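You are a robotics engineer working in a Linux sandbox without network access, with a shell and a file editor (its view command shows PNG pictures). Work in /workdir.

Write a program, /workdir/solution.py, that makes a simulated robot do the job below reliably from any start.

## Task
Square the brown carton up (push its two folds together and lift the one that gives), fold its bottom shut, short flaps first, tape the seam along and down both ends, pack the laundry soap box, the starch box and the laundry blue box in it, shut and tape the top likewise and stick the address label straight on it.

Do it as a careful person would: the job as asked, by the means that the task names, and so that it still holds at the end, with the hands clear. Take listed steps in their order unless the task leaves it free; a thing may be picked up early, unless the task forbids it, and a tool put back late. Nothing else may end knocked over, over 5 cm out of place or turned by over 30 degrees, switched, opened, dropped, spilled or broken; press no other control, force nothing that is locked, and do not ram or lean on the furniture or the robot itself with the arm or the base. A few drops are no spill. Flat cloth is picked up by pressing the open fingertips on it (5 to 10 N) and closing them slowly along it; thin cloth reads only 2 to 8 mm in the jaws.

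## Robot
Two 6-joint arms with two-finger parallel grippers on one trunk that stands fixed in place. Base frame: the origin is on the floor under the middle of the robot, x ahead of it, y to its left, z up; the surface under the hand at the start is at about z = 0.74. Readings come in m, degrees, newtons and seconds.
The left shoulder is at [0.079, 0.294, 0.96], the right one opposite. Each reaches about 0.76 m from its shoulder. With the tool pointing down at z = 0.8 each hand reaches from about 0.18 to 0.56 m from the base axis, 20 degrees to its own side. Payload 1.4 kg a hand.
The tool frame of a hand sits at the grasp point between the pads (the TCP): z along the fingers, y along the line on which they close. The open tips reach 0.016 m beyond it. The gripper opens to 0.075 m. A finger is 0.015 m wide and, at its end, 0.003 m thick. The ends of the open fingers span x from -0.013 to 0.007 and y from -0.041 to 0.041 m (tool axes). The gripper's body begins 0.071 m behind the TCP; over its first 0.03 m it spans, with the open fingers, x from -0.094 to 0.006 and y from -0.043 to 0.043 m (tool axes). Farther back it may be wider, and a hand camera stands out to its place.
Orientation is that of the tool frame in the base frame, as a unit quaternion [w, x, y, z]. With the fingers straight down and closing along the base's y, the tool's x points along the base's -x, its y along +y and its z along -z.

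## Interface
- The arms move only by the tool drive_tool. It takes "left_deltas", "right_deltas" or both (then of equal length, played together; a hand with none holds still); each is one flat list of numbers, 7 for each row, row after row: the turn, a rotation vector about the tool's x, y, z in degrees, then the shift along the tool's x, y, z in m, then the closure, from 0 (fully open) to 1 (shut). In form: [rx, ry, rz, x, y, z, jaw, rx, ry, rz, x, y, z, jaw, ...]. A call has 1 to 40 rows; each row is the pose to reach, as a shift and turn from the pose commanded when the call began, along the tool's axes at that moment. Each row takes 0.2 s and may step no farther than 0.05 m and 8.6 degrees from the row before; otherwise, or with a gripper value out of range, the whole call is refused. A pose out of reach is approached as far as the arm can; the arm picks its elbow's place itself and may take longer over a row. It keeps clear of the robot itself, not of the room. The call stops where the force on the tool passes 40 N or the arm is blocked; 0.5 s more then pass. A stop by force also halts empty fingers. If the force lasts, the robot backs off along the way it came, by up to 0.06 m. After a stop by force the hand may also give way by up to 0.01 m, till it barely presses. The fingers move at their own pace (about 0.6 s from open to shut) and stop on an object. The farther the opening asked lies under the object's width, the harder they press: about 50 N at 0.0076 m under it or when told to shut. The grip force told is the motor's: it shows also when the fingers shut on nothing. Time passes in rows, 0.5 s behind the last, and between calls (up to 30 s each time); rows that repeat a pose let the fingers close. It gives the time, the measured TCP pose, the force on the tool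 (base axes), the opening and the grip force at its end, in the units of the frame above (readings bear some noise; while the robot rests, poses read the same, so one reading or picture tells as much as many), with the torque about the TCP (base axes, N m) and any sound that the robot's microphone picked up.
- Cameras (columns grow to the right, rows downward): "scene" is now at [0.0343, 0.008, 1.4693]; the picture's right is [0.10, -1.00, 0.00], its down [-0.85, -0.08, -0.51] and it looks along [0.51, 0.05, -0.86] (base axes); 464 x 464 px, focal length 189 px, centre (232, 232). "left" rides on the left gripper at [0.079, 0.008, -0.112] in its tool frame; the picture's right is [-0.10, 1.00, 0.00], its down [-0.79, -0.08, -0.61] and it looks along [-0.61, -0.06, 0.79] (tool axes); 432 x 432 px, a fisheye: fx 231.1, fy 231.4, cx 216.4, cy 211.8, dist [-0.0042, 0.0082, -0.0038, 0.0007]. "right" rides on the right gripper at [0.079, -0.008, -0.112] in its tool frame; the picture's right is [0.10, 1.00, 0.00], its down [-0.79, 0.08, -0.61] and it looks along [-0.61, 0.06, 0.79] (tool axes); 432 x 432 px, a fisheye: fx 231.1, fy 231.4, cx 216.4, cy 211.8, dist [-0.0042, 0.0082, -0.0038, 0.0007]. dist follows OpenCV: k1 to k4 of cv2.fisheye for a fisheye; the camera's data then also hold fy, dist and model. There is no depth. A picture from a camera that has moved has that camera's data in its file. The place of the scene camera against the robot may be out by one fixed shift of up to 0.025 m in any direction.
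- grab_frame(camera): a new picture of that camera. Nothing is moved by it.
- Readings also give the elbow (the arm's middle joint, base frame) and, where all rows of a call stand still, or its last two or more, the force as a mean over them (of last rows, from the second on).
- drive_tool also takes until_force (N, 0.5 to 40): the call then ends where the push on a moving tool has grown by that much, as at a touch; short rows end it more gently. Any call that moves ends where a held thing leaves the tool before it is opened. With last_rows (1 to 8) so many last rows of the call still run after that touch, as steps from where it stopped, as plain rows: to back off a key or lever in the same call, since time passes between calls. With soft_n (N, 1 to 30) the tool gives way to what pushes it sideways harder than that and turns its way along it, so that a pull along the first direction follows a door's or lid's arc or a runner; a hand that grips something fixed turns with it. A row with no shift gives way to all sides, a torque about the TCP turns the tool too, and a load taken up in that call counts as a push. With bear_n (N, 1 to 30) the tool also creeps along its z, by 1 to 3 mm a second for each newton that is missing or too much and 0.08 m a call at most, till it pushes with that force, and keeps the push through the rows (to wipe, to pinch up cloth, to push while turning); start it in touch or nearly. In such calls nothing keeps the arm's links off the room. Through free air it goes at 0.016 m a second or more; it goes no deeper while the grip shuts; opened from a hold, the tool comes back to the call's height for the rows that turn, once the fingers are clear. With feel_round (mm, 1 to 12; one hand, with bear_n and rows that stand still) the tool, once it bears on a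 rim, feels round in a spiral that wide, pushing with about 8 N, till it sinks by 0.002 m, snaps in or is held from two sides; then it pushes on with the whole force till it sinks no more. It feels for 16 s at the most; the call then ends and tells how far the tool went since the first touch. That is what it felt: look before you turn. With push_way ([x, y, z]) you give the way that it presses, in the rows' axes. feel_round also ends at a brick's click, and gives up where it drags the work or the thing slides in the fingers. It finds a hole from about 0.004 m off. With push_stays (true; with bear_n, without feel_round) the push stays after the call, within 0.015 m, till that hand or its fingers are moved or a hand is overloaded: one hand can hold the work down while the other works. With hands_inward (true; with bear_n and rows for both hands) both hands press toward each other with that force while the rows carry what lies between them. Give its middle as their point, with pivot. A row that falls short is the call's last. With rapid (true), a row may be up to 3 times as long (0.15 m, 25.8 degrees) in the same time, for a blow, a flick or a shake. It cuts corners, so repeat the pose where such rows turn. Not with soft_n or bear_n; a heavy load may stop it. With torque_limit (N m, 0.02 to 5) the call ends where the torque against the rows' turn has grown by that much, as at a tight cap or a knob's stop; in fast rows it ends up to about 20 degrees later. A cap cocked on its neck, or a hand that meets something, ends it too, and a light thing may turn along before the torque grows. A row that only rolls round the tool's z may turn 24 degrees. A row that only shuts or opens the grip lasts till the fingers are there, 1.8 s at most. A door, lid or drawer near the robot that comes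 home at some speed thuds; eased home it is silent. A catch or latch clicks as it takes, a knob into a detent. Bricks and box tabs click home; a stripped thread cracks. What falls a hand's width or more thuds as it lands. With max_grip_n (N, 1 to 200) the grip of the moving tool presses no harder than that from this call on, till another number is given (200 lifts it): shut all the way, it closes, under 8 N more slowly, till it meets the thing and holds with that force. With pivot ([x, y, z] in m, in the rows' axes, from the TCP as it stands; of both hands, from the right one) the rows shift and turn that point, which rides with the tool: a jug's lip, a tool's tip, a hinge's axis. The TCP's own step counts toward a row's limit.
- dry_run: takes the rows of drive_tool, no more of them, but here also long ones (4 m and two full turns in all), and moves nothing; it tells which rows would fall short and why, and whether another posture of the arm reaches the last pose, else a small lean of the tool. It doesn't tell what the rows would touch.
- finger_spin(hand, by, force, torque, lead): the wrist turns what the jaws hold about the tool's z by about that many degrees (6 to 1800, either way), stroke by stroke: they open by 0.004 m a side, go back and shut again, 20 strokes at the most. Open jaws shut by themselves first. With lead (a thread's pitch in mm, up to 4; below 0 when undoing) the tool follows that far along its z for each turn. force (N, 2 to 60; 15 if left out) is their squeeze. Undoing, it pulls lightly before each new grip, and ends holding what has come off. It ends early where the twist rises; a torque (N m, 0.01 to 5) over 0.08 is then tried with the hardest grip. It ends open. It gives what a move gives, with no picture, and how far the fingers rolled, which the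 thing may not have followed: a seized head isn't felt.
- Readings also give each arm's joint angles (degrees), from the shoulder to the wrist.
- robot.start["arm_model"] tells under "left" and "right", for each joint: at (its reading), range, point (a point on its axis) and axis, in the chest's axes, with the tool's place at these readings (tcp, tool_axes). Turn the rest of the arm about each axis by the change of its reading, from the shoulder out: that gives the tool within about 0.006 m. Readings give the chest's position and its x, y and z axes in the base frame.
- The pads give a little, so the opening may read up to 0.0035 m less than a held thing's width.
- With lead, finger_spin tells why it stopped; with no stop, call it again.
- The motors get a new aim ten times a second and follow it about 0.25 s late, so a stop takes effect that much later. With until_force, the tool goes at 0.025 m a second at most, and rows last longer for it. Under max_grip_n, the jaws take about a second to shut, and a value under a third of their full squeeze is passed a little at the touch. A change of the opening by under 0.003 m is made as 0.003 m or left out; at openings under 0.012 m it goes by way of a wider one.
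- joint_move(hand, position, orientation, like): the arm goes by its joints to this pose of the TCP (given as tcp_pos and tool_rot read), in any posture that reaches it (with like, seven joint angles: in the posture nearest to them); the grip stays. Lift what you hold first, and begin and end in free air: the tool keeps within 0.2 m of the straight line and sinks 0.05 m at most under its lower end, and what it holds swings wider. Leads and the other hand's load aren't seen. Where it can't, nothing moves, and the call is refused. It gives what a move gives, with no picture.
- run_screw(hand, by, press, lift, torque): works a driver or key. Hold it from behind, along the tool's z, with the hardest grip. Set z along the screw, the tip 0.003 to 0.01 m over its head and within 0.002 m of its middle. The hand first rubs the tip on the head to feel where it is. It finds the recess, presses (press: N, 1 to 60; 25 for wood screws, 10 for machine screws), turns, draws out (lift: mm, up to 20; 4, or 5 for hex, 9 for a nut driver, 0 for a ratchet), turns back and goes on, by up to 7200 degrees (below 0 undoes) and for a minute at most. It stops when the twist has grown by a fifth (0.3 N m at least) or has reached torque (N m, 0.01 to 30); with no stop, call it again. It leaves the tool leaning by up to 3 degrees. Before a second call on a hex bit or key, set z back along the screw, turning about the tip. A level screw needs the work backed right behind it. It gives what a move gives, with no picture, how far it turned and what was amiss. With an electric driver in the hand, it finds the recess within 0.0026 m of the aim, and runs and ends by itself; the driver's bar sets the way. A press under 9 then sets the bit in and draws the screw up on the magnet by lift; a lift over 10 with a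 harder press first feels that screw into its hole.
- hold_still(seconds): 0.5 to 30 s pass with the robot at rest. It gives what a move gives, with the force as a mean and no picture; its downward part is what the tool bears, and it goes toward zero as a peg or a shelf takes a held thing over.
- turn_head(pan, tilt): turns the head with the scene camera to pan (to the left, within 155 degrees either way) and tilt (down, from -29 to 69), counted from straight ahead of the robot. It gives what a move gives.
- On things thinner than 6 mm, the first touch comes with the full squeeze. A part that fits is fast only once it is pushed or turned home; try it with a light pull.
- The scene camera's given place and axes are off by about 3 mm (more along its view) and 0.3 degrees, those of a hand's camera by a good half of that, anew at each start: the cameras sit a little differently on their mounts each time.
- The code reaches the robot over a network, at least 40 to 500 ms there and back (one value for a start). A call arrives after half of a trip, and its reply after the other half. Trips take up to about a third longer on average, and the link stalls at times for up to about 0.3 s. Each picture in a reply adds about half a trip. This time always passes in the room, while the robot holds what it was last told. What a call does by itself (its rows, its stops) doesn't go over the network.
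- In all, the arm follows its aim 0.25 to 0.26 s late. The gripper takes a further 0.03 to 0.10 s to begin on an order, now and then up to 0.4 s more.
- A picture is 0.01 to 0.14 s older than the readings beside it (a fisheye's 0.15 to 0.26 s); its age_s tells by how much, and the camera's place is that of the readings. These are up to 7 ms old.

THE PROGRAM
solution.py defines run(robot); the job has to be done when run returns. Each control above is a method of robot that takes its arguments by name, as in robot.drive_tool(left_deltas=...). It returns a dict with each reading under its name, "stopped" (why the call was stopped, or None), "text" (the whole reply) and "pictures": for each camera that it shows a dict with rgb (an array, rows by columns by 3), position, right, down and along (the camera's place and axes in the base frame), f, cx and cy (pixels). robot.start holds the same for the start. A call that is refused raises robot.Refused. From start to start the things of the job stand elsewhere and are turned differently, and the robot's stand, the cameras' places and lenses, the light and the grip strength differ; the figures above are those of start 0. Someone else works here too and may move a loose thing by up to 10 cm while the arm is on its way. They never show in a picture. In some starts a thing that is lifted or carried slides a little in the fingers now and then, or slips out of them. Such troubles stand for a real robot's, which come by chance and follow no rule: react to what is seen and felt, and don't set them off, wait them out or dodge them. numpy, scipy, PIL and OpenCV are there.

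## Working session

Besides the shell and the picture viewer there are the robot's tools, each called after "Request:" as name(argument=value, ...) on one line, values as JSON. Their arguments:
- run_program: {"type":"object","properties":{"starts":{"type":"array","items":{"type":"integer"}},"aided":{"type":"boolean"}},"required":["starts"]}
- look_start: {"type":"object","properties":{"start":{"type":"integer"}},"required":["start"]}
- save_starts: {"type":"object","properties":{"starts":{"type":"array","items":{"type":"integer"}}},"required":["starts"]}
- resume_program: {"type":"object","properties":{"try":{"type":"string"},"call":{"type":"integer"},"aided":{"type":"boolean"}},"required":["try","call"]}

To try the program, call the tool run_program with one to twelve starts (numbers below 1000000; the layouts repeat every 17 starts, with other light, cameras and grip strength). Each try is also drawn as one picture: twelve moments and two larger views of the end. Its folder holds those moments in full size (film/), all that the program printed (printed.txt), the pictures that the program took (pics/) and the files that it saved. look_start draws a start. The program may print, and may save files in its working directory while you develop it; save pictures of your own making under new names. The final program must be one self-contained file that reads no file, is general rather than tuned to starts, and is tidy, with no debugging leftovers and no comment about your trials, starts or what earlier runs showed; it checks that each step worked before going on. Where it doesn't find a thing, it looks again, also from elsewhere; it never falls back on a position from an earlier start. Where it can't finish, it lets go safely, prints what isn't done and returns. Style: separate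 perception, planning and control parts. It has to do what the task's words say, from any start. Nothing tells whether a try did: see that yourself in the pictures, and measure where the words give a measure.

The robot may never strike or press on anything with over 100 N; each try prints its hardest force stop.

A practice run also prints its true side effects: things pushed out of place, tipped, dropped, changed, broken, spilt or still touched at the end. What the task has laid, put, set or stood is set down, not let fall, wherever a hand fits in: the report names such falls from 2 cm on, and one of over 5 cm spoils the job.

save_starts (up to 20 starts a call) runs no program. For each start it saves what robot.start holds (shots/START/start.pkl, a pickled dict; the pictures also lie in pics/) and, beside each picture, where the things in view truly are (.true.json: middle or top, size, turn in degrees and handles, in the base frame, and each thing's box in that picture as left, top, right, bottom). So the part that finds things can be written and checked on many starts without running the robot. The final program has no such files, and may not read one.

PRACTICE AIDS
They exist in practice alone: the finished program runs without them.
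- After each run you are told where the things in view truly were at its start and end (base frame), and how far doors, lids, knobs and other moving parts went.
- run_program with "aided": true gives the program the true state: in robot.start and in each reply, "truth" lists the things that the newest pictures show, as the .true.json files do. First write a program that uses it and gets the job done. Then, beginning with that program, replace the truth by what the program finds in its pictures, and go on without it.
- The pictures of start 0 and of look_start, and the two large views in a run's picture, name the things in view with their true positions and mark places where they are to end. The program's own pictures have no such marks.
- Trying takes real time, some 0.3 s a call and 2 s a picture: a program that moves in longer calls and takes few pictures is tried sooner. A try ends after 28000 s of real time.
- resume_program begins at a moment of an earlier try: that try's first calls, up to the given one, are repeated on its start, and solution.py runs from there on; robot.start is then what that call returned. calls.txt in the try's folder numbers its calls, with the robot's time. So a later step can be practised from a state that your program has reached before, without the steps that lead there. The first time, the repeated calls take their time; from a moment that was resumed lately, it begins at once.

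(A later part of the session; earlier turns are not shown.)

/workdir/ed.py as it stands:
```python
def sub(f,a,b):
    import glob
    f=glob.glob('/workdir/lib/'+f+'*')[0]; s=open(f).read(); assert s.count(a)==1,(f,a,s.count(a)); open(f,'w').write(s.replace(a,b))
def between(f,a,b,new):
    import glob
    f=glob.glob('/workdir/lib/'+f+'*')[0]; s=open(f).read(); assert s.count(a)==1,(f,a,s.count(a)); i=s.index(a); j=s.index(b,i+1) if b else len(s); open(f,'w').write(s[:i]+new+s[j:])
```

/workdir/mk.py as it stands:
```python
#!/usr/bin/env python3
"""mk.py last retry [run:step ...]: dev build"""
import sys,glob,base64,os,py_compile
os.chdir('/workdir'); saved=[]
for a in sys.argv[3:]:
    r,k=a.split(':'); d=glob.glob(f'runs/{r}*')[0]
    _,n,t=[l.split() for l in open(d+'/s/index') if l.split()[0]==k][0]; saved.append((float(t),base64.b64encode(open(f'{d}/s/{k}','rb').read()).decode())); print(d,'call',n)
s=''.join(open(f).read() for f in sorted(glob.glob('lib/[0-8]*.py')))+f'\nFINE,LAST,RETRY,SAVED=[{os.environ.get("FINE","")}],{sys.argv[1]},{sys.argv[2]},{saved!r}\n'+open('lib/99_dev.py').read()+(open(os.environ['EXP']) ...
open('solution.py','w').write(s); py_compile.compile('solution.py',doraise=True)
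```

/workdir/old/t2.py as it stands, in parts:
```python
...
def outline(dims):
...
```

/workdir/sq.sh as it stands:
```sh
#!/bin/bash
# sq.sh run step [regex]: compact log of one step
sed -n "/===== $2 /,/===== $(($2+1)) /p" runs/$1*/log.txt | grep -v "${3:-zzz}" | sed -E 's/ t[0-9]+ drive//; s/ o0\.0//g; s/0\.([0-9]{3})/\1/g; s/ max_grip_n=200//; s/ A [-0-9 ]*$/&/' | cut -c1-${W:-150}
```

Request:
resume_program(try="075_start0", call=98, aided=true)

```text
start 0: the program ran to its end; ended at 527 s after 170 calls; force stops 0; side effects: order starch is still touched; picture: runs/083_start0/film.png
truly, at the start (base frame, m): brown carton middle [0.445, -0.088, 0.742], turned -88.0 degrees; laundry soap box middle [0.358, 0.17, 0.755], turned -145.0 degrees; brown carton inside top [0.403, -0.09, 0.813], turned -88.0 degrees; starch box middle [0.535, 0.088, 0.758], turned -168.0 degrees; laundry blue box middle [0.346, 0.267, 0.757], turned 44.0 degrees; address label middle [0.499, 0.217, 0.815], turned -71.0 degrees; brown carton left bottom flap middle [0.364, -0.061, 0.748], turned to 0.0 degrees (shut 90.0, open 0.0); label feeder middle [0.523, 0.225, 0.777], turned -71.0 degrees; brown carton front bottom flap middle [0.361, -0.092, 0.742], turned to 0.0 degrees (shut 90.0, open 0.0); brown carton left wall middle [0.444, -0.058, 0.748], turned to 2.0 degrees (shut 90.0, open 0.0); brown carton back bottom flap middle [0.366, -0.231, 0.751], turned to 0.0 degrees (shut 90.0, open 0.0); brown carton back wall middle [0.45, -0.228, 0.751], turned to 178.0 degrees (shut 90.0, open 0.0); brown carton left top flap middle [0.524, -0.055, 0.748], turned to 0.0 degrees (shut 90.0, open 0.0); brown carton front top flap middle [0.529, -0.085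, 0.742], turned to 0.0 degrees (shut 90.0, open 0.0); brown carton back top flap middle [0.534, -0.225, 0.751], turned to 0.0 degrees (shut 90.0, open 0.0)
truly, at the end (base frame, m): brown carton middle [0.506, -0.16, 0.79], turned -60.0 degrees; laundry soap box middle [0.427, -0.159, 0.762], turned -61.0 degrees; brown carton inside top [0.443, -0.195, 0.748], turned -60.0 degrees; starch box middle [0.365, 0.029, 0.807], turned 150.0 degrees; laundry blue box middle [0.346, 0.267, 0.757], turned 44.0 degrees; address label middle [0.499, 0.217, 0.815], turned -71.0 degrees; brown carton left wall middle [0.394, -0.108, 0.79], turned to 88.6 degrees (shut 90.0, open 0.0); brown carton left top flap middle [0.394, -0.108, 0.87], turned to -0.8 degrees (shut 90.0, open 0.0); brown carton front top flap middle [0.508, -0.159, 0.874], turned to -3.6 degrees (shut 90.0, open 0.0); brown carton front bottom flap middle [0.475, -0.178, 0.742], turned to 90.2 degrees (shut 90.0, open 0.0); label feeder middle [0.523, 0.225, 0.777], turned -71.0 degrees; brown carton back bottom flap middle [0.413, -0.216, 0.742], turned to 90.2 degrees (shut 90.0, open 0.0); brown carton back wall middle [0.382, -0.234, 0.79], turned to 91.4 degrees (shut 90.0, open 0.0); brown carton back top flap middle [0.383, -0.233, 0.874], turned to 1.2 degrees (shut 90.0, open 0.0); brown carton right bottom flap middle [0.476, -0.255, 0.746], turned to 89.9 degrees (shut 90.0, open 0.0); brown carton right wall middle [0.494, -0.285, 0.79], turned to 88.6 degrees (shut 90.0, open 0.0)
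truly, parts that move: brown carton left bottom flap turns from 90 (shut) to 0 (open) degrees: 0 at the start, 0 to 90 on the way, 89.8 at the end; brown carton front bottom flap turns from 90 (shut) to 0 (open) degrees: 0 at the start, 0 to 90.4 on the way, 90.2 at the end; brown carton left wall turns from 90 (shut) to 0 (open) degrees: 2 at the start, 2 to 88.6 on the way, 88.6 at the end; brown carton back bottom flap turns from 90 (shut) to 0 (open) degrees: 0 at the start, 0 to 90.4 on the way, 90.2 at the end; brown carton back wall turns from 90 (shut) to 0 (open) degrees: 178 at the start, 91.4 to 178 on the way, 91.4 at the end; brown carton left top flap turns from 90 (shut) to 0 (open) degrees: 0 at the start, -0.8 to 1.5 on the way, -0.8 at the end; brown carton front top flap turns from 90 (shut) to 0 (open) degrees: 0 at the start, -18.1 to 1.4 on the way, -3.6 at the end; brown carton back top flap turns from 90 (shut) to 0 (open) degrees: 0 at the start, 0 to 2.5 on the way, 1.2 at the end
FAILED 11 pack the starch box the starch box is not where it should be
```

```bash
cd /workdir; W=150 ./sq.sh 083_start0 7 'look' | sed -n '12,100p' | grep -v "^[0-9]* # roll.*zzz" | sed -E 's/ grip.*//; s/R\[[^F]*F/F/; s/ o21.7//' | head -90; ls runs/083_start0/k | grep jpg | tr '\n' ' ' | cut -c1-700
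```

```text
113 R31 F 3 -1 -3] 
115 R3 F -1 -0 -3] 
116 # roll 135 -40 12 | bel 138 1 -37 | true 142 -1 -40 L 13 ax -0 0 | fix -2 -0 -2
117 R2 F -2 0 -4] 
118 # roll 128 -40 11 | bel 129 2 -41 | true 132 -0 -44 L 12 ax -0 0 | fix -3 -1 -1
119 R5 F 5 -4 -2] 
120 # roll 116 -40 10 | bel 114 0 -43 | true 119 -3 -46 L 11 ax 2 1 | fix -3 -2 1
121 R4 F 4 -6 -4]  !! heard: rip
122 # roll 116 -40 10 | bel 114 -0 -42 | true 117 -3 -45 L 11 ax 0 1 | fix -3 -1 2
123 R3 F 4 -4 -7]  !! heard: rip
124 # roll 116 -26 10 | bel 114 -1 -28 | true 117 -3 -32 L 11 ax 0 1 | fix -3 -1 3
125 R4 F 2 -4 -6]  !! heard: rip
126 # roll 116 -12 10 | bel 114 -0 -14 | true 118 -2 -17 L 11 ax 0 1 | fix -3 -1 4
127 R5 F 3 -2 -2] 
128 # roll 116 0 10 | bel 113 3 4 | true 117 -1 0 L 11 ax 0 1 | fix -3 -2 2
129 R4 F 0 -0 -6] 
130 # roll 114 18 11 | bel 103 4 18 | true 107 2 14 L 10 ax 0 0 | fix 4 -4 2
131 R2 F -0 -1 -4] 
132 # roll 102 18 12 | bel 106 -1 19 | true 108 -5 16 L 12 ax -0 1 | fix 1 -3 1
133 R4 F 3 -1 -1] 
134 # roll 90 16 13 | bel 93 -2 16 | true 97 -4 13 L 14 ax 1 1 | fix -0 -2 1
135 R5 F 1 -0 2]  !! heard: rip
136 # roll 85 12 13 | bel 92 3 15 | true 94 1 12 L 14 ax -0 0 | fix -5 -4 1
137 R6 F 4 -0 6]  !! heard: rip
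138 # roll 70 12 15 | bel 79 2 15 | true 82 0 12 L 18 ax 0 -0 | fix -10 -5 1
139 R6 F 1 -1 9]  !! heard: rip
140 # roll 50 12 17 | bel 57 1 15 | true 60 -2 11 L 20 ax -0 -0 | fix -15 -6 1
141 R6 F 1 -1 7]  !! heard: rip
142 # roll 25 12 19 | bel 28 -0 16 | true 30 -1 12 L 22 ax 1 -0 | fix -17 -6 1
143 L13 L[345 -079 968 F 1 -2 -1 o28.3] 
143 # plan_anchor left c5.2 azimuth=-94 tilt=65 (0s)
144 L10 L[421 -060 958 F -2 0 0] 
145 L11 L[419 -060 925 F -0 0 16] 
146 R7 F 1 -1 6]  !! heard: rip
147 # roll 0 12 25 | bel -5 -0 15 | true -1 -3 12 L 28 ax -1 0 | fix -13 -6 1
148 R6 F 2 -0 7]  !! heard: rip
149 # roll -25 12 30 | bel -26 -2 15 | true -21 -7 13 L 33 ax -0 1 | fix -13 -4 1
150 R6 F 0 -2 5]  !! heard: rip
151 # roll -48 12 35 | bel -47 -5 15 | true -43 -8 12 L 38 ax -1 1 | fix -14 -1 1
152 R6 F 0 -2 5]  !! heard: rip
153 # roll -66 12 40 | bel -66 -7 16 | true -62 -10 12 L 43 ax -1 2 | fix -14 3 1
154 R5 F -0 -3 1]  !! heard: rip
155 # roll -80 12 44 | bel -80 -2 16 | true -75 -4 12 L 47 ax -2 1 | fix -14 4 1
156 R4 F -0 -3 0]  !! heard: rip
157 # roll -90 12 47 | bel -93 1 16 | true -88 -1 12 L 49 ax -1 1 | fix -12 3 1
158 R3 F 0 -3 0] 
159 # roll -98 12 50 | bel -103 3 16 | true -98 1 11 L 52 ax 0 1 | fix -9 2 1
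160 R3 F 0 -3 -5] 
161 # roll -106 13 53 | bel -118 3 8 | true -113 2 4 L 52 ax -0 0 | fix -1 0 4
162 R3 F 1 -0 -3] 
163 # roll -116 10 56 | bel -119 2 13 | true -114 -1 9 L 55 ax -0 -0 | fix 0 -1 2
164 R3 F 0 -0 -2] 
165 # roll -121 0 57 | bel -122 -0 1 | true -118 -3 -4 L 56 ax -0 0 | fix 1 -1 2
166 R3 F -1 0 -3] 
167 # roll -119 -8 57 | bel -120 -0 -7 | true -114 -1 -10 L 57 ax -0 -1 | fix 2 -1 2
168 R3 F -3 6 -3]  !! heard: rip
169 # roll -116 -10 57 | bel -119 1 -12 | true -115 -2 -16 L 55 ax -1 -1 | fix 4 -2 3
170 R3 F -4 6 -2] @367 -200 859 y-54 t90 !! heard: rip
171 # roll -116 -25 56 | bel -112 -1 -23 | true -114 1 -27 L 55 ax -3 -1 | fix 4 -1 2
172 R3 F -4 4 -2]  !! heard: rip
173 # roll -116 -40 55 | bel -112 0 -38 | true -115 2 -44 L 54 ax -2 -1 | fix 4 -1 1
174 R3 F -3 5 -2] 
175 # roll -116 -55 53 | bel -112 0 -55 | true -114 3 -59 L 53 ax -3 -1 | fix 4 -1 0
176 R3 F -3 6 -4] 
177 # roll -116 -60 48 | bel -112 1 -60 | true -113 4 -65 L 48 ax -3 -1 | fix 4 -2 0
178 R4 F -3 6 -5]  !! heard: snap
179 R12 F 0 0 -5] @367 -201 859 y-54 t90
180 L7 L[423 -060 975 F -0 0 -1] 
181 L22 L[123 523 999 F 0 2 1] 
182 R30 F -0 -0 -3] 
184 R4 F -0 0 -3] 
185 R5 F -3 -2 9] 
186 R1 F 0 -1 2 o46.9] 
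187 R4 F 1 -0 -2 o46.9] 
189 # plan_view left c0.2 azimuth=126 elevation=35 distance=0.2 roll=90 aside=-22 (0s)
190 L18 L[363 -004 935 F -0 1 1] 
191 # plan_view right c2.4 azimuth=-93.6 elevation=35 distance=0.2 roll=45 aside=-32 (0s)
192 R9 F 1 -2 -1] 
194 L18 L[126 529 997 F 0 2 0] T0,2,0,0
195 R15 F 0 -0 -2] 
195 # ===== 8 lay the carton over real 242
100.jpg 102.jpg 107.jpg 109.jpg 112.jpg 114.jpg 116.jpg 118.jpg 120.jpg 122.jpg 124.jpg 126.jpg 128.jpg 130.jpg 132.jpg 134.jpg 136.jpg 138.jpg 140.jpg 142.jpg 147.jpg 149.jpg 151.jpg 153.jpg 155.jpg 157.jpg 159.jpg 161.jpg 163.jpg 165.jpg 167.jpg 169.jpg 171.jpg 173.jpg 175.jpg 177.jpg 183.jpg 188.jpg 189.jpg 191.jpg 193.jpg 197.jpg 199.jpg 207.jpg 209.jpg 219.jpg 221.jpg 223.jpg 228.jpg 230.jpg 235.jpg 237.jpg 239.jpg 244.jpg 246.jpg 248.jpg 253.jpg 256.jpg 258.jpg 263.jpg 265.jpg end_left.jpg end_right.jpg end_scene.jpg 
```

```bash
cd /workdir; cat mont.py; ./mont.py 083_start0 191 193 256 258 263 265
```

```text
#!/usr/bin/env python3
"""mont.py run name... : montage of k/NAME.jpg"""
import sys,glob,cv2,numpy as np,os
ims=[]; run=None
for a in sys.argv[1:]:
    if '_start' in a: run=glob.glob(f'/workdir/runs/{a}')[0]; continue
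    n,*crop=a.split(':'); f=glob.glob(f'{run}/film/{n[1:]}*')[0] if n[0]=='f' else f'{run}/k/{int(n):03d}.jpg' if n.isdigit() else f'{run}/k/{n}.jpg'
    im=cv2.imread(f)
    if crop: x,y,w=map(float,crop[0].split(',')); H,W=im.shape[:2]; im=im[int(y*H):int(y*H+w*H),int(x*W):int(x*W+w*H)]
    S=int(os.environ.get('S',480)); im=cv2.resize(im,(S*im.shape[1]//im.shape[0],S),interpolation=cv2.INTER_AREA if im.shape[0]>S else cv2.INTER_CUBIC); cv2.putText(im,n,(4,16),0,0.55,(0,0,255),2); ims.append(im)
c=int(os.environ.get('C',3 if len(ims)!=4 else 2)); W=max(i.shape[1] for i in ims); ims=[np.pad(i,((0,0),(0,W-i.shape[1]),(0,0))) for i in ims]
while len(ims)>c and len(ims)%c: ims.append(ims[0]*0)
cv2.imwrite('/workdir/v/m.png',np.vstack([np.hstack(ims[i:i+c]) for i in range(0,len(ims),c)]))
```

View /workdir/v/m.png

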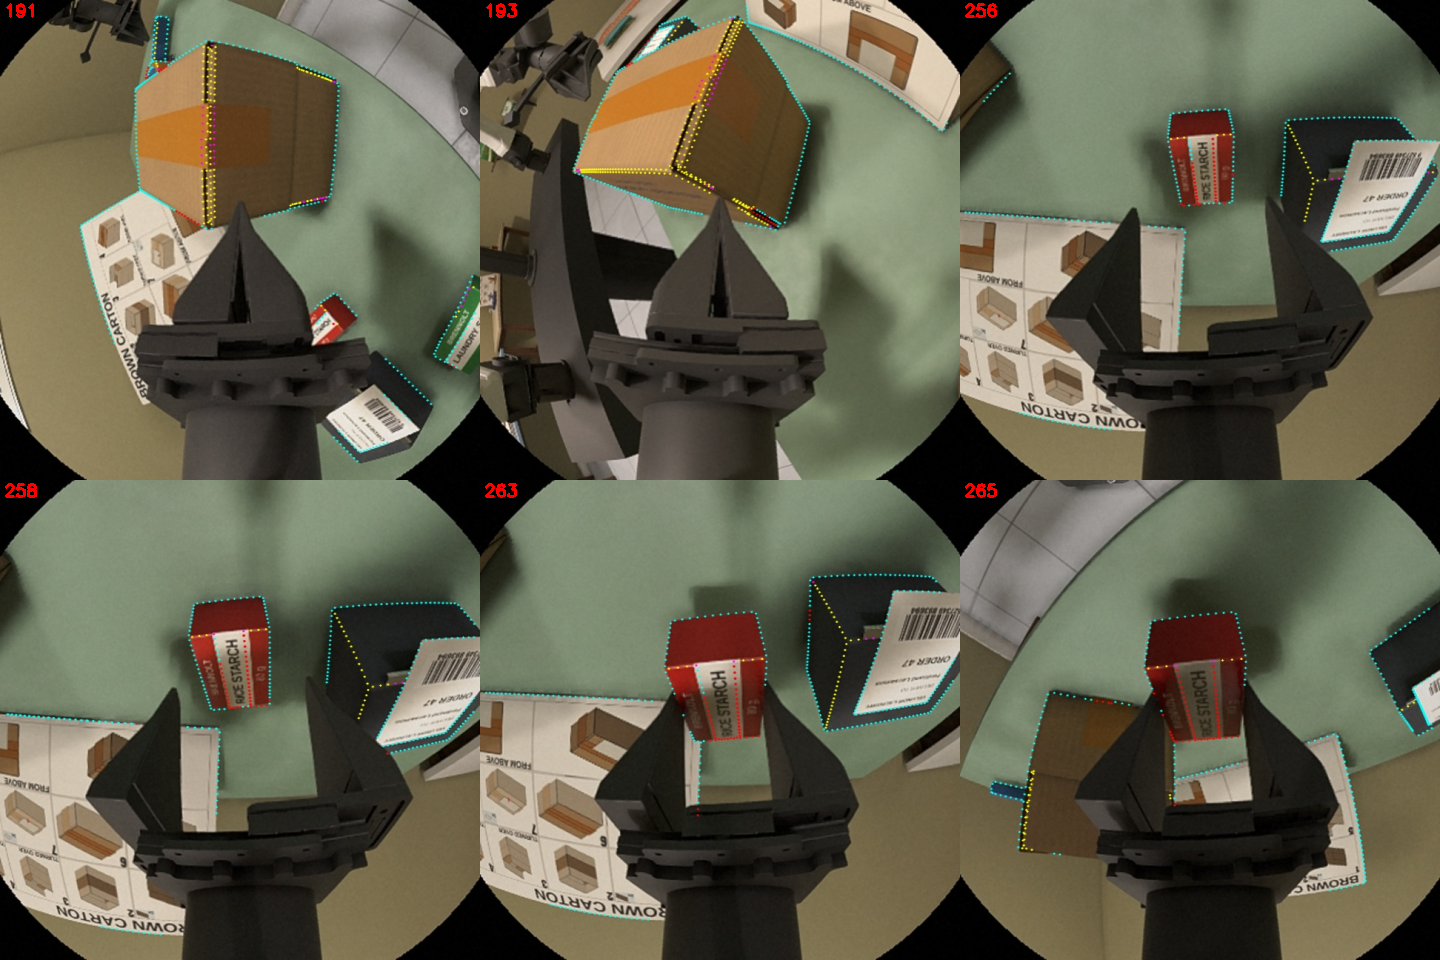

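```bash
cd /workdir; for s in 10 11; do W=170 ./sq.sh 083_start0 $s; done
```

```text
219 # ===== 10 pack the laundry soap box real 344
219 # plan_packing None c45.0  (0s)
219 # plan_handing_on right c9.1 flip=180 turn=0 tilt=40 (8s)
220 R24 R[315 139 822 F -2 -2 1 o74.5] 
221 look right soap 135/0.79 [-5 2 -0] A 89 90 90 90 90 0 0 0 -3
222 R3 R[332 152 799 F -2 -3 1 o74.5] 
223 look right soap 135/0.79 [-5 1 -0] blue 44/0.83 [-7 2 -0] A 89 90 90 90 90 0 0 0 -3
224 R2 R[337 155 797 F -1 -2 1 o74.5] 
225 R3 R[353 166 774 F -2 -3 0 o74.5] 
226 R1 max_grip_n=25 R[352 167 774 F 0 -1 1 o47.6] 
227 R5 R[352 166 832 F -1 -1 -2 o47.6] 
228 look right soap 107/0.59 [-5 3 4] blue 72/0.75 [-7 2 -0] A 89 90 90 90 90 0 0 0 -4
229 R12 R[356 036 828 F -0 0 0 o47.6] 
230 look right carton 52/0.79 [-4 4 0] soap 111/0.57 [-4 2 4] A 88 90 90 90 90 0 0 0 -3
231 R4 R[358 034 787 F -1 -2 1 o47.6] 
232 R3 R[361 034 779 F -2 0 7 o47.6] 
233 R1 R[360 034 776 F 0 0 2 o72.4] 
234 R4 R[325 053 830 F -0 0 -2 o72.4] 
235 look right carton 62/0.72 [-4 3 -0] soap 135/0.78 [-6 2 -0] A 88 90 90 90 90 0 0 0 -3
235 # plan_packing right c7.6 turn=180 tilt=-15 lean=7 splay=0 swing=0 (0s)
236 R25 R[356 046 845 F 1 2 -0 o72.4] 
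237 look right carton 61/0.86 [-5 4 -0] soap 148/0.57 [-4 4 0] A 88 90 90 90 90 0 0 0 -3
238 R3 R[365 045 815 F 1 -0 2 o72.4] 
239 look right carton 58/0.79 [-5 4 -0] soap 156/0.53 [-5 3 0] starch 50/0.81 [-5 4 -0] A 88 90 90 90 90 0 0 0 -3
240 R2 R[363 042 806 F 0 2 1 o72.4] 
241 R3 R[371 040 778 F -2 -2 0 o72.4] 
242 R1 max_grip_n=25 R[371 040 777 F -1 -0 2 o47.9] 
243 R5 R[371 038 835 F 0 -0 -3 o47.9] 
244 look right carton 64/0.86 [-5 4 -0] soap 118/0.53 [-4 4 2] starch 63/0.78 [-5 4 -0] A 88 90 90 90 90 0 0 0 -3
245 R34 R[419 -159 961 F 0 -0 -1 o47.9] 
246 look right carton 105/0.81 [-4 4 -0] soap 125/0.60 [-5 2 3] A 88 90 90 90 90 0 0 0 -3
247 R7 R[422 -158 874 F 1 0 1 o47.9] 
248 look right carton 152/0.88 [-4 4 -0] soap 115/0.62 [-5 2 2] A 88 90 90 90 90 0 0 0 -2
249 R2 R[420 -159 871 F 1 -1 -1 o47.9] 
250 R9 R[421 -158 789 F -2 1 0 o47.9] 
251 R1 R[421 -159 788 F -2 -1 1 o56.0] 
252 R9 R[420 -160 956 F -1 -0 -1 o56.0] 
253 look right carton 111/0.82 [-4 3 -1] A 88 90 90 90 90 0 0 0 -3
253 # ===== 11 pack the starch box real 434
253 # ===== 11 pack the starch box real 434
253 # plan_packing None c45.0  (0s)
253 # plan_handing_on left c4.9 flip=180 turn=0 tilt=20 (8s)
254 R13 R[119 -512 999 F 2 -2 0 o56.0] 
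255 L18 L[507 073 851 F -1 -0 2 o74.9] 
256 look left feeder 163/0.91 [-7 4 1] starch 140/0.52 [-5 4 -0] A 88 90 90 90 90 0 0 0 -3
257 L3 L[519 082 816 F -2 0 2 o74.9] 
258 look left feeder 137/0.91 [-7 4 1] starch 131/0.57 [-5 3 -0] A 88 90 90 90 90 0 0 0 -3
259 L2 L[520 080 813 F -2 0 0 o74.9] 
260 L3 L[530 082 785 F -4 2 0 o74.9] 
261 L1 max_grip_n=25 L[531 081 784 F -3 1 -0 o45.8] 
262 L5 L[531 080 842 F -0 0 -3 o45.8] 
263 look left feeder 165/0.91 [-7 4 1] starch 110/0.49 [-5 4 -1] A 88 90 90 90 90 0 0 0 -3
264 L7 L[357 021 834 F 2 -2 -2 o45.8] 
265 look left carton 48/0.82 [-4 3 -1] starch 111/0.39 [-4 3 -1] A 88 90 90 90 90 0 0 0 -3
265 # FAILED Failed('the starch box is not where it should be') 
```

```bash
cd /workdir; cat lib/40_perception.py
```

```text
# ============================================================================
# Perception
# ============================================================================

def ramp(x, low, high):
    return np.clip((x - low) / (high - low), 0, 1)


def colour_shares(rgb):
    """How well each pixel fits each of the colours, judged against the table's green."""
    light = np.log(cv2.GaussianBlur(rgb, (0, 0), 0.7) + 6)
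    red, blue, bright = light[..., 0] - light[..., 1], light[..., 2] - light[..., 1], light.max(axis=2)
    table = (red < -0.03) & (red > -0.3) & (blue < -0.1) & (blue > -0.4) & (bright > 4.3)
    usual = [np.median(x[table]) for x in (red, blue, bright)] if table.mean() > 0.02 else (-0.12, -0.21, 5.0)
    red, blue, bright = red - usual[0], blue - usual[1], bright - usual[2]
    grey = ramp(np.hypot(red - 0.15, blue - 0.13), 0.17, 0.1)
    return np.array([ramp(red - 0.3 * blue, 0.26, 0.35) * ramp(blue + 0.15 * red, 0.03, -0.04),
                     ramp(blue, -0.35, -0.55) * ramp(red, 0.25, 0.4),
                     ramp(red, 0.3, 0.55) * ramp(blue + 0.15 * red, -0.04, 0.04),
                     ramp(red, -0.02, -0.12) * ramp(blue, -0.02, -0.09),
                     ramp(blue - 0.5 * red, 0.15, 0.35) * ramp(blue, 0.12, 0.25),
                     np.maximum(grey * ramp(bright, -0.25, 0.0), ramp(bright, 0.15, 0.3) * ramp(red + blue, 0.03, 0.1) * ramp(red, 0.35, 0.25)),
                     ramp(bright, -0.25, -0.55) * ramp(np.hypot(red - 0.1, blue - 0.2), 0.26, 0.18),
                     ramp(np.abs(red), 0.09, 0.05) * ramp(np.abs(blue), 0.11, 0.06) * ramp(np.abs(bright + 0.1), 0.55, 0.35)], np.float32)


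class View:
    """A picture with its camera. `pose` is the camera's place as best known."""

    def __init__(self, picture):
        self.rgb = np.asarray(picture["rgb"], np.float32)
        axes = np.column_stack([picture["right"], picture["down"], picture["along"]])
        self.given = self.pose = Pose(picture["position"], Rotation.from_matrix(axes).as_matrix())
        self.focal = vec(picture["f"], picture.get("fy", picture["f"]))
        self.centre = vec(picture["cx"], picture["cy"]) - 0.5
        self.dist = np.asarray(picture["dist"], float) if picture.get("model") == "fisheye" else None
        self.shares = colour_shares(self.rgb)
        self.size = vec(*self.rgb.shape[1::-1])

    def _bent(self, angle):
        return angle * (1 + sum(k * angle ** (2 * i + 2) for i, k in enumerate(self.dist)))

    def project(self, points):
        q = (points - self.pose.p) @ self.pose.R
        if self.dist is None:
            return q[..., :2] / np.maximum(q[..., 2:], 1e-3) * self.focal + self.centre
        radius = np.maximum(np.linalg.norm(q[..., :2], axis=-1, keepdims=True), 1e-9)
        return q[..., :2] / radius * self._bent(np.arctan2(radius, q[..., 2:])) * self.focal + self.centre

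    def rays(self, pixels):
        q = (pixels - self.centre) / self.focal
        radius = np.maximum(np.linalg.norm(q, axis=-1, keepdims=True), 1e-9)
        angle = np.arctan(radius) if self.dist is None else 2 * radius - self._bent(radius)
        return np.concatenate([q / radius * np.sin(angle), np.cos(angle)], axis=-1) @ self.pose.R.T

    def on_level(self, pixels, z):
        rays = self.rays(pixels)
        return self.pose.p + rays * (z - self.pose.p[2]) / np.minimum(rays[..., 2:], -0.05)

    def shows(self, pixels):
        inside = np.all((pixels > 4) & (pixels < self.size - 5), axis=-1)
        return inside & (self.dist is None or np.linalg.norm(pixels - self.centre, axis=-1) < 0.53 * self.size[0])

    def hidden(self, points, balls):
        """Which points lie behind the balls."""
        sight, to_ball = points - self.pose.p, balls[:, :3] - self.pose.p
        ahead = np.linalg.norm(to_ball, axis=1) > balls[:, 3] + 0.045
        along = np.clip(sight @ to_ball.T / (sight ** 2).sum(axis=1, keepdims=True), 0, 1)
        miss = along ** 2 * (sight ** 2).sum(axis=1, keepdims=True) - 2 * along * (sight @ to_ball.T) + (to_ball ** 2).sum(axis=1)
        return np.any((miss < (balls[:, 3] + 0.003) ** 2) & ahead, axis=1)


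def sample(image, pixels):
    flat = pixels.reshape(len(pixels), -1, 2).astype(np.float32)
    values = cv2.remap(image, flat[..., 0], flat[..., 1], cv2.INTER_LINEAR, borderMode=cv2.BORDER_REPLICATE)
    return values.reshape(pixels.shape[:-1] + image.shape[2:])


EDGES = np.array([(a, b) for a in CORNERS for b in CORNERS if (b - a).sum() == 2 and (b >= a).all()])


class Outline:
    """Points on the edges of the things that a view should show, with the normals toward their outside."""

    def __init__(self, view, things, balls):
        owned = [(index, block) for index, thing in enumerate(things) for block in thing.blocks()]
        solids = Solids([block for _, block in owned])
        lengths = solids.half @ (EDGES[:, 1] - EDGES[:, 0]).T
        pitch = 5 * np.maximum(np.linalg.norm(solids.p - view.pose.p, axis=1), 0.2) / view.focal[0]
        counts = np.where(lengths > 0.007, np.ceil(lengths / pitch[:, None]), 0).astype(int).ravel()
        edge = np.repeat(np.arange(len(counts)), counts)
        place = (np.arange(len(edge)) - np.repeat(np.cumsum(counts) - counts, counts) + 0.5) / counts[edge]
        start, stop = EDGES[edge % len(EDGES)].transpose(1, 0, 2)
        block, local = edge // len(EDGES), start + place[:, None] * (stop - start)
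        points = self.world(solids, block, local)
        pixels = view.project(points)
        tangent = view.project(self.world(solids, block, local + 0.001 * (stop - start) / lengths.ravel()[edge, None])) - pixels
        depth = np.linalg.norm(points - view.pose.p, axis=1)
        stretch = np.linalg.norm(tangent, axis=1)
        normal = tangent[:, ::-1] * (1, -1) / (stretch[:, None] + 1e-9)
        keep = view.shows(pixels) & (stretch * depth > 0.0003 * view.focal[0])
        keep[keep] = ~view.hidden(points[keep], balls)
        edge, block, local, pixels, normal, depth = (x[keep] for x in (edge, block, local, pixels, normal, depth))

        def beside(offset):
            first, distance, face = solids.cast(view.pose.p, view.rays(pixels + offset * normal))
            return np.r_[[b.colour for b in solids.blocks], -1][first], distance, face, first

        near = [beside(-0.03), beside(0.03)]
        flip = (near[1][1] < near[0][1] - 0.002) | ((near[1][3] == block) & (near[0][3] != block))
        normal[flip] *= -1
        inner, outer, far_inner, far_outer = beside(-0.03), beside(0.03), beside(-2.0), beside(2.0)
        border = inner[0] != outer[0]
        step = outer[1] > inner[1] + 0.006
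        crease = np.abs((inner[2] * outer[2]).sum(axis=1)) < 0.8
        narrow = (far_outer[0] != outer[0]) | (far_inner[0] != inner[0])
        keep = (inner[3] == block) & (np.abs(inner[1] - depth) < 0.002) & (border | ((step | crease) & ~narrow))
        self.things, self.owner = things, np.array([index for index, _ in owned])[block[keep]]
        self.block, self.local, self.pixels, self.normal = block[keep], local[keep], pixels[keep], normal[keep]
        self.colour, self.border = inner[0][keep], border[keep]
        self.noise = np.hypot(0.5, 0.0008 * view.focal[0] / depth[keep])
        self.weight = np.bincount(edge[keep], minlength=1)[edge[keep]] ** -0.6 * np.where(self.border, 1.0, 0.5)

    @staticmethod
    def world(solids, block, local):
        return solids.p[block] + np.einsum("nij,nj->ni", solids.R[block], local * solids.half[block])

    def points(self, blocks):
        return self.world(Solids([block for group in blocks for block in group]), self.block, self.local)

    def candidates(self, view, reach, count=5):
        """Offsets along the normals at which the picture has fitting edges, and how well they fit."""
        offsets = np.arange(-reach - 3.0, reach + 3.1)
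        line = self.pixels[:, None] + offsets[:, None] * self.normal[:, None]
        tangent = (self.normal[:, ::-1] * (1, -1))[:, None]
        rgb = sum(sample(view.rgb, line + side * tangent) for side in (-2, -1, 0, 1, 2)) / 5
        share = np.zeros(line.shape[:2])
        for colour in np.unique(self.colour):
            image = view.shares[colour] if colour != BROWN else np.maximum(view.shares[BROWN], 0.35 * view.shares[DARK])
            share[self.colour == colour] = sample(image, line[self.colour == colour])
        slope = np.linalg.norm(rgb[:, 2:] - rgb[:, :-2], axis=-1)
        before, at, after = slope[:, 1:-3], slope[:, 2:-2], slope[:, 3:-1]
        contrast = ramp(at / (30 + np.linalg.norm(rgb[:, 3:-3], axis=-1)), 0.02, 0.12)
        inside, outside = np.maximum(share[:, :-6], share[:, 1:-5]), np.minimum(share[:, 6:], share[:, 5:-1])
        other = np.where(self.border[:, None], 1.03 - outside, 0.03 + np.maximum(share[:, 6:], share[:, 5:-1]))
        quality = ((at > before) & (at >= after)) * contrast * (0.02 + inside) * other
        where = offsets[3:-3] + 0.5 * (after - before) / np.maximum(2 * at - before - after, 1e-6) * (quality > 0)
        best = np.argsort(-quality * np.exp(-0.5 * (where / reach) ** 2), axis=1)[:, :count]
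        return np.take_along_axis(where, best, 1), np.take_along_axis(quality, best, 1)


def match_edges(outline, where, quality, slopes, start, tries):
    """The likeliest unit-normal z for which the outline, shifted by slopes @ (z - start), lies on the candidates.

    Returns z, how surely each point is matched, and the score.
    """
    spread = np.linalg.norm(slopes, axis=1)
    z = np.vstack([start, np.random.default_rng(0).normal(size=(20 * (tries - 1), len(start)))])
    for blur in (0.5, 0.3, 0.18, 0.1, 0.05, 0.02, 0.0, 0.0, 0.0)[0 if tries > 1 else 4:]:
        width = np.hypot(outline.noise, blur * spread)
        miss = where - ((z - start) @ slopes.T)[..., None]
        likely = quality * np.exp(-0.5 * (miss / (1.3 * width[:, None])) ** 2)
        total = likely.sum(axis=2) + 0.08
        score = np.log(total / 0.08) @ outline.weight - 0.5 * (z ** 2).sum(axis=1)
        best = np.union1d([0], np.argsort(-score)[:tries - 1])
        z, likely, total, score = z[best], likely[best], total[best], score[best]
        trust = likely * (outline.weight / width ** 2 / total)[..., None]
        pull = (trust * (where + (slopes @ start)[:, None])).sum(axis=2) @ slopes
        stiffness = (slopes.T * trust.sum(axis=2)[:, None]) @ slopes + np.eye(len(start))
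        z = np.linalg.solve(stiffness, pull[..., None])[..., 0]
    best = np.argmax(score)
    return z[best], 1 - 0.08 / total[best], stiffness[best]


class Mount:
    """How the scene camera truly stands against its data."""

    SPREAD = vec(0.013, 0.013, 0.013, 0.4, 0.4, 0.4)

    def __init__(self):
        self.values = np.zeros(6)

    def set(self, values):
        self.values = values

    def true(self, given):
        return Pose(given.p + self.values[:3], from_rotvec(self.values[3:]) @ given.R)


class Belief:
    """One Kalman filter over the errors of the cameras and arms and the places of all things."""

    def __init__(self, unknowns):
        self.unknowns = unknowns
        stops = np.cumsum([len(unknown.values) for unknown in unknowns])
        self.slots = [np.arange(stop - len(unknown.values), stop) for unknown, stop in zip(unknowns, stops)]
        self.cov = np.zeros((stops[-1], stops[-1]))

    def slots_of(self, unknown):
        return self.slots[self.unknowns.index(unknown)]

    def loosen(self, unknown, spread, first=0):
        slots = self.slots_of(unknown)[first:first + len(spread)]
        self.cov[slots, slots] += np.square(spread)

    def renew(self, unknown, spread, first=0):
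        slots = self.slots_of(unknown)[first:first + len(spread)]
        self.cov[slots], self.cov[:, slots] = 0, 0
        self.loosen(unknown, spread, first)

    def spread(self, unknown):
        return np.sqrt(np.diag(self.cov)[self.slots_of(unknown)])

    def snapshot(self):
        return self._values(), self.cov.copy()

    def restore(self, snapshot):
        self._set(snapshot[0].copy())
        self.cov = snapshot[1].copy()

    def _values(self):
        return np.concatenate([unknown.values for unknown in self.unknowns])

    def _set(self, values):
        for unknown, slots in zip(self.unknowns, self.slots):
            unknown.set(values[slots])

    def _slopes(self, view, outline, carrier, camera):
        """Pixels by which each point of the outline moves along its normal for a unit of each unknown."""
        blocks = [thing.blocks() for thing in outline.things]
        slopes = np.zeros((len(outline.pixels), len(self.cov)))
        for unknown, slots in zip(self.unknowns, self.slots):
            moved = [unknown in (thing, thing.holder) and np.any(outline.owner == index) for index, thing in enumerate(outline.things)]
            values = unknown.values
            for slot in slots[np.diag(self.cov)[slots] > 0] if unknown is carrier or any(moved) else ():
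                unknown.set(values + 1e-3 * (step := math.sqrt(self.cov[slot, slot])) * (slots == slot))
                view.pose = camera()
                points = outline.points([thing.blocks() if go else old for thing, go, old in zip(outline.things, moved, blocks)])
                slopes[:, slot] = ((view.project(points) - outline.pixels) * outline.normal).sum(axis=1) / (1e-3 * step)
            unknown.set(values)
        view.pose = camera()
        return slopes

    def update(self, view, carrier, camera, things, balls):
        """Fits the things' edges to a view. Returns for each thing how much of its border is in view and the share found."""
        prior = self._values()
        power, axes = np.linalg.eigh(self.cov)
        root = axes[:, power > 1e-13] * np.sqrt(power[power > 1e-13])
        z = np.zeros(root.shape[1])
        for attempt in range(5):
            view.pose = camera()
            outline = Outline(view, things, balls())
            if len(outline.pixels) < 8:
                self._set(prior)
                return {thing: (0, 0.0) for thing in things}
            slopes = self._slopes(view, outline, carrier, camera) @ root
            spread = np.percentile(np.linalg.norm(slopes, axis=1), 97)
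            tries = 10 if attempt < 2 and spread > 1.5 else 1
            where, quality = outline.candidates(view, int(np.clip(3 * spread if tries > 1 else 0, 6, 70)))
            before, (z, matched, stiffness) = z, match_edges(outline, where, quality, slopes, z, tries)
            self._set(prior + root @ z)
            if np.abs(slopes @ (z - before)).max() < 1.5:
                break
        self.cov = root @ np.linalg.solve(stiffness, root.T)
        view.pose, view.outline, view.matched = camera(), outline, matched
        borders = [outline.border & (outline.owner == index) for index in range(len(things))]
        return {thing: (int(border.sum()), float(matched[border].sum() / max(border.sum(), 1))) for thing, border in zip(things, borders)}


def find_table(view):
    """The table top as a block, or None."""
    green = cv2.morphologyEx(np.uint8(view.shares[TABLETOP] > 0.5), cv2.MORPH_OPEN, np.ones((5, 5)))
    labels, count = ndimage.label(green)
    sizes = np.bincount(labels.ravel())[1:]
    if count == 0 or sizes.max() < 3000:
        return None
    pixels = np.argwhere(np.isin(labels, 1 + np.flatnonzero(sizes > 0.2 * sizes.max())))[:, ::-1]
    middle, size, yaw = cv2.minAreaRect(np.float32(view.on_level(pixels, TABLE_Z)[:, :2]))
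    return Block(Pose((*middle, TABLE_Z - 0.05), rot(Z, yaw)), (size[0] - 0.012, size[1] - 0.012, 0.1), TABLETOP)


def paint(view, blocks):
    """The colour that the blocks give each pixel of a view without a fisheye, or -1."""
    canvas = np.full(view.rgb.shape[:2], -1, np.int16)
    for block in blocks:
        cv2.fillConvexPoly(canvas, cv2.convexHull(np.int32(view.project(block.corners()) * 16)), block.colour, shift=4)
    return canvas


def search(view, thing, colour, table, covered):
    """The pose on the table at which the thing's colours fit the view best, outside of the pixels `covered`; or None."""
    pixels = np.moveaxis(np.mgrid[:view.rgb.shape[0], :view.rgb.shape[1]][::-1], 0, -1)
    level = np.mean([block.pose.p[2] for block in thing.blocks()])
    on_table = np.all(np.abs(table.pose.inv()(view.on_level(pixels, level))[..., :2]) < table.size[:2] / 2 + 0.03, axis=-1)
    labels, count = ndimage.label(cv2.morphologyEx(np.uint8((view.shares[colour] > 0.5) & on_table & ~covered), cv2.MORPH_CLOSE, np.ones((5, 5))))
    sizes = np.bincount(labels.ravel())[1:]
    evidence = np.pad((view.shares - 0.3 * (1 + view.shares[TABLETOP])) * ~covered, ((0, 0), (20, 20), (20, 20))).astype(np.float32)
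    best, best_score, start = None, 0.0, thing.pose
    key = start.inv()(np.mean([block.pose.p for block in thing.blocks() if block.colour == colour], axis=0))
    for blob in np.argsort(-sizes)[:3]:
        seed = view.on_level(pixels[labels == blob + 1].mean(axis=0), start(key)[2])
        for yaw in np.arange(-thing.symmetry / 2, thing.symmetry / 2, 10):
            pose = tool_at(seed, rot(Z, yaw) @ start.R, key)
            canvas = paint(view, thing.blocks(pose))
            left, top, width, height = cv2.boundingRect(np.uint8(canvas >= 0))
            patch = canvas[top:top + height, left:left + width]
            if width == 0:
                continue
            fit = sum(cv2.matchTemplate(evidence[c, top:top + height + 40, left:left + width + 40], np.float32(patch == c), cv2.TM_CCORR)
                      for c in np.unique(patch[patch >= 0]))
            _, score, _, shift = cv2.minMaxLoc(fit)
            if score > max(best_score, 0.04 * np.sum(patch >= 0)):
                best, best_score = tool_at(view.on_level(view.project(seed) + shift - 20, seed[2]), pose.R, key), score
    return best
```

```bash
cd /workdir; cat > /tmp/e.py <<'EOF'
from ed import *
sub('40','self.colour, self.border = inner[0][keep], border[keep]','self.colour, self.border, self.rim = inner[0][keep], border[keep], (border & step)[keep]')
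sub('40','''        borders = [outline.border & (outline.owner == index) for index in range(len(things))]
        return {thing: (int(border.sum()), float(matched[border].sum() / max(border.sum(), 1))) for thing, border in zip(things, borders)}''','''        rims = [outline.rim & (outline.owner == index) for index in range(len(things))]
        return {thing: (int(rim.sum()), float(matched[rim].sum() / max(rim.sum(), 1))) for thing, rim in zip(things, rims)}''')
EOF
python3 /tmp/e.py; ./mk.py 30 0 083_start0:11
```

```text
runs/083_start0 call 253
```

Request:
resume_program(try="083_start0", call=253, aided=true)

```text
start 0: the program ran to its end; ended at 548 s after 25 calls; force stops 0; side effects: none; picture: runs/084_start0/film.png
truly, at the start (base frame, m): brown carton middle [0.445, -0.088, 0.742], turned -88.0 degrees; laundry soap box middle [0.358, 0.17, 0.755], turned -145.0 degrees; brown carton inside top [0.403, -0.09, 0.813], turned -88.0 degrees; starch box middle [0.535, 0.088, 0.758], turned -168.0 degrees; laundry blue box middle [0.346, 0.267, 0.757], turned 44.0 degrees; address label middle [0.499, 0.217, 0.815], turned -71.0 degrees; brown carton left bottom flap middle [0.364, -0.061, 0.748], turned to 0.0 degrees (shut 90.0, open 0.0); label feeder middle [0.523, 0.225, 0.777], turned -71.0 degrees; brown carton front bottom flap middle [0.361, -0.092, 0.742], turned to 0.0 degrees (shut 90.0, open 0.0); brown carton left wall middle [0.444, -0.058, 0.748], turned to 2.0 degrees (shut 90.0, open 0.0); brown carton back bottom flap middle [0.366, -0.231, 0.751], turned to 0.0 degrees (shut 90.0, open 0.0); brown carton back wall middle [0.45, -0.228, 0.751], turned to 178.0 degrees (shut 90.0, open 0.0); brown carton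 left top flap middle [0.524, -0.055, 0.748], turned to 0.0 degrees (shut 90.0, open 0.0); brown carton front top flap middle [0.529, -0.085, 0.742], turned to 0.0 degrees (shut 90.0, open 0.0); brown carton back top flap middle [0.534, -0.225, 0.751], turned to 0.0 degrees (shut 90.0, open 0.0)
truly, at the end (base frame, m): brown carton middle [0.506, -0.159, 0.79], turned -60.0 degrees; starch box middle [0.381, 0.096, 0.758], turned 149.0 degrees; laundry blue box middle [0.346, 0.267, 0.757], turned 44.0 degrees; address label middle [0.499, 0.217, 0.815], turned -71.0 degrees; brown carton left wall middle [0.394, -0.108, 0.79], turned to 88.6 degrees (shut 90.0, open 0.0); brown carton left top flap middle [0.394, -0.108, 0.87], turned to -0.5 degrees (shut 90.0, open 0.0); brown carton front top flap middle [0.508, -0.158, 0.874], turned to -3.7 degrees (shut 90.0, open 0.0); label feeder middle [0.523, 0.225, 0.777], turned -71.0 degrees; brown carton back wall middle [0.384, -0.234, 0.79], turned to 91.4 degrees (shut 90.0, open 0.0); brown carton back top flap middle [0.384, -0.233, 0.874], turned to 1.2 degrees (shut 90.0, open 0.0); brown carton right bottom flap middle [0.477, -0.254, 0.746], turned to 89.9 degrees (shut 90.0, open 0.0); brown carton right wall middle [0.496, -0.285, 0.79], turned to 88.6 degrees (shut 90.0, open 0.0); brown carton right top flap middle [0.496, -0.285, 0.87], turned to -0.0 degrees (shut 90.0, open 0.0); leaflet middle [0.745, -0.131, 0.873], turned -93.0 degrees
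truly, parts that move: brown carton left bottom flap turns from 90 (shut) to 0 (open) degrees: 0 at the start, 0 to 90 on the way, 89.8 at the end; brown carton front bottom flap turns from 90 (shut) to 0 (open) degrees: 0 at the start, 0 to 90.4 on the way, 90.2 at the end; brown carton left wall turns from 90 (shut) to 0 (open) degrees: 2 at the start, 2 to 88.6 on the way, 88.6 at the end; brown carton back bottom flap turns from 90 (shut) to 0 (open) degrees: 0 at the start, 0 to 90.4 on the way, 90.2 at the end; brown carton back wall turns from 90 (shut) to 0 (open) degrees: 178 at the start, 91.4 to 178 on the way, 91.4 at the end; brown carton left top flap turns from 90 (shut) to 0 (open) degrees: 0 at the start, -0.5 to 1.4 on the way, -0.5 at the end; brown carton front top flap turns from 90 (shut) to 0 (open) degrees: 0 at the start, -18.1 to 1.4 on the way, -3.7 at the end; brown carton back top flap turns from 90 (shut) to 0 (open) degrees: 0 at the start, 0 to 2.5 on the way, 1.2 at the end
FAILED 11 pack the starch box the starch box is not where it should be
```

```bash
cd /workdir; W=170 ./sq.sh 084_start0 11 | tail -16; n=$(ls runs/084_start0/k | grep -E '^[0-9]+.jpg' | tail -2 | sed 's/.jpg//' | tr '\n' ' '); ./mont.py 084_start0 $n end_scene
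```

```text
262 L5 L[531 081 841 F -1 0 -1 o45.5] 
263 look left feeder 137/0.90 [-7 4 1] starch 57/0.82 [-5 4 -0] A 88 90 90 90 90 0 0 0 -3
264 L7 L[358 021 835 F 1 -2 -2 o45.5] 
265 look left carton 50/0.79 [-4 2 -0] starch 56/0.71 [-5 4 -2] A 88 90 90 90 90 0 0 0 -3
266 L4 L[355 020 801 F -0 -1 0 o45.5] 
267 L4 L[354 021 785 F -2 1 1 o45.5] 
268 L1 L[354 021 785 F -2 1 0 o70.7] 
269 L4 L[336 030 851 F 2 -2 -1 o70.7] 
270 look left carton 54/0.83 [-4 2 -0] starch 70/0.82 [-6 3 -1] A 88 90 90 90 90 0 0 0 -3
270 # plan_packing right c1.6 turn=180 tilt=-19 lean=14 splay=5 swing=0 (0s)
271 L17 L[121 529 999 F 0 1 0 o70.7] 
272 R31 R[344 051 848 F -1 -0 0 o73.8] 
273 look right carton 51/0.84 [-4 2 -0] starch 52/0.60 [-5 3 -0] A 88 90 90 90 90 0 0 0 -3
274 R3 R[354 044 816 F -1 -4 0 o73.8] 
275 look right carton 56/0.76 [-4 2 -0] starch 58/0.02 [-24 -65 -0] A 88 90 90 90 90 0 0 0 -3
275 # FAILED Failed('the starch box is not where it should be') 
```

View /workdir/v/m.png

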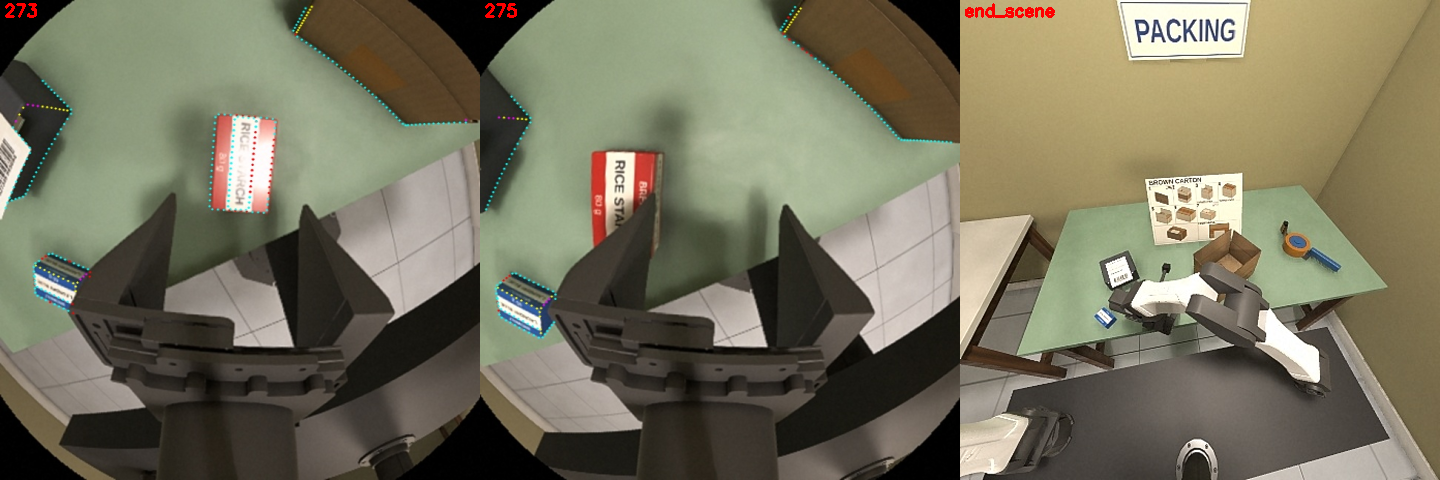

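```bash
cd /workdir; W=150 ./sq.sh 083_start0 8 'look' | cut -c1-140; W=150 ./sq.sh 083_start0 9 | cut -c1-140; sed -n '/^class Arm/,$p' lib/20_arm.py | grep -n "def \|^    [A-Z]" 
```

```text
195 # ===== 8 lay the carton over real 242
195 # plan_squeeze left c0.6 inward=50 dip=75 camera=-1 right c3.1 inward=32 dip=15 camera=1 (1s)
196 L20 L[297 -070 898 F -1 2 0] 
198 R19 R[472 -304 867 F -1 1 2] 
200 L3 R3 L[310 -087 897 F -1 2 0] R[460 -290 864 F 0 -2 -1] 
201 R2 R[461 -289 867 F -1 2 -0] 
202 L8 R8 L[319 -099 902 F -5 9 1] R[452 -275 868 F 3 -3 1] T0,1,0,0 @368 -201 860 y-54 t90
203 L29 R29 L[457 -047 868 F -6 8 2] R[507 -261 865 F -3 -7 2] @469 -160 885 y-74 t180
204 L8 R8 L[450 -016 860 F 4 -1 -2] R[519 -292 862 F -6 2 -1] @470 -160 885 y-74 t180
205 L20 L[125 528 997 F 1 2 0] 
206 R13 R[118 -511 1.000 F 1 -2 1] 
207 # ===== 9 stand the carton top up real 282
207 # ===== 9 stand the carton top up real 282
207 # goal [ 0.44 -0.19  0.79] 120
207 # plan_work_place right c58.1 camera=-1 skew=24 bend=-25 ease=0.5 (14s)
208 R31 R[324 -197 894 F -0 1 2 o74.9] 
209 look right carton 161/0.83 [-5 5 1] feeder 13/0.31 A 89 90 90 90 90 0 0 0 0
210 R2 R[329 -190 897 F -1 -2 1 o74.9] 
211 R5 R[380 -178 896 F -1 -1 1 o74.9] 
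212 R3 R[389 -176 907 F -1 1 -2 o19.9] @483 -156 889 y-75 t174
213 R1 R[391 -175 913 F 1 0 0 o2.8] T0,1,0,-18 @484 -158 888 y-75 t177
214 R20 R[513 -147 898 F -0 -0 2 o2.4] T2,1,0,0 @513 -156 795 y-61 t91
215 R3 R[511 -148 893 F 5 4 19 o2.8] T2,1,0,1 @510 -157 791 y-61 t90
216 R1 R[518 -144 894 F 4 2 18 o29.0] T2,1,0,-4 @506 -160 792 y-61 t90
217 R4 R[499 -128 936 F 1 1 -1 o29.7] T-1,1,0,-4 @506 -160 790 y-60 t90
218 R24 R[116 -514 999 F 2 -2 0 o29.7] 
219 look scene carton 62/0.90 [-4 3 -0] A 89 90 90 90 90 0 0 0 -3
219 # ===== 10 pack the laundry soap box real 344
4:    SPREAD = vec(0.012, 0.006, 0.006, *[0.8] * 3, 0.7, 0.8, 0.8, 2.5, 1.8, 2.2, *[0.002] * 3, *[0.5] * 3)
5:    DRIFT = vec(*[0.0005] * 3, *[0.0] * 3, 0.1, 0.15, 0.15, 0.5, 0.4, 0.4, *[0.0005] * 3, *[0.1] * 3)
7:    def __init__(self, name):
15:    def set(self, values):
22:    def _solve(self, pose):
40:    def _links(self, joints):
44:        def lean(degrees):
57:    def solve(self, pose):
63:    def margin(self, *poses):
66:    def eased(self, pose):
76:    def at(self, joints):
80:    def joints_read(self, reading):
83:    def reading_at(self, joints):
87:    def joints(self):
91:    def pose(self):
94:    def give(self, joints, loads):
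103:    def balls(self, joints, on_tool):
113:    def body(self):
```

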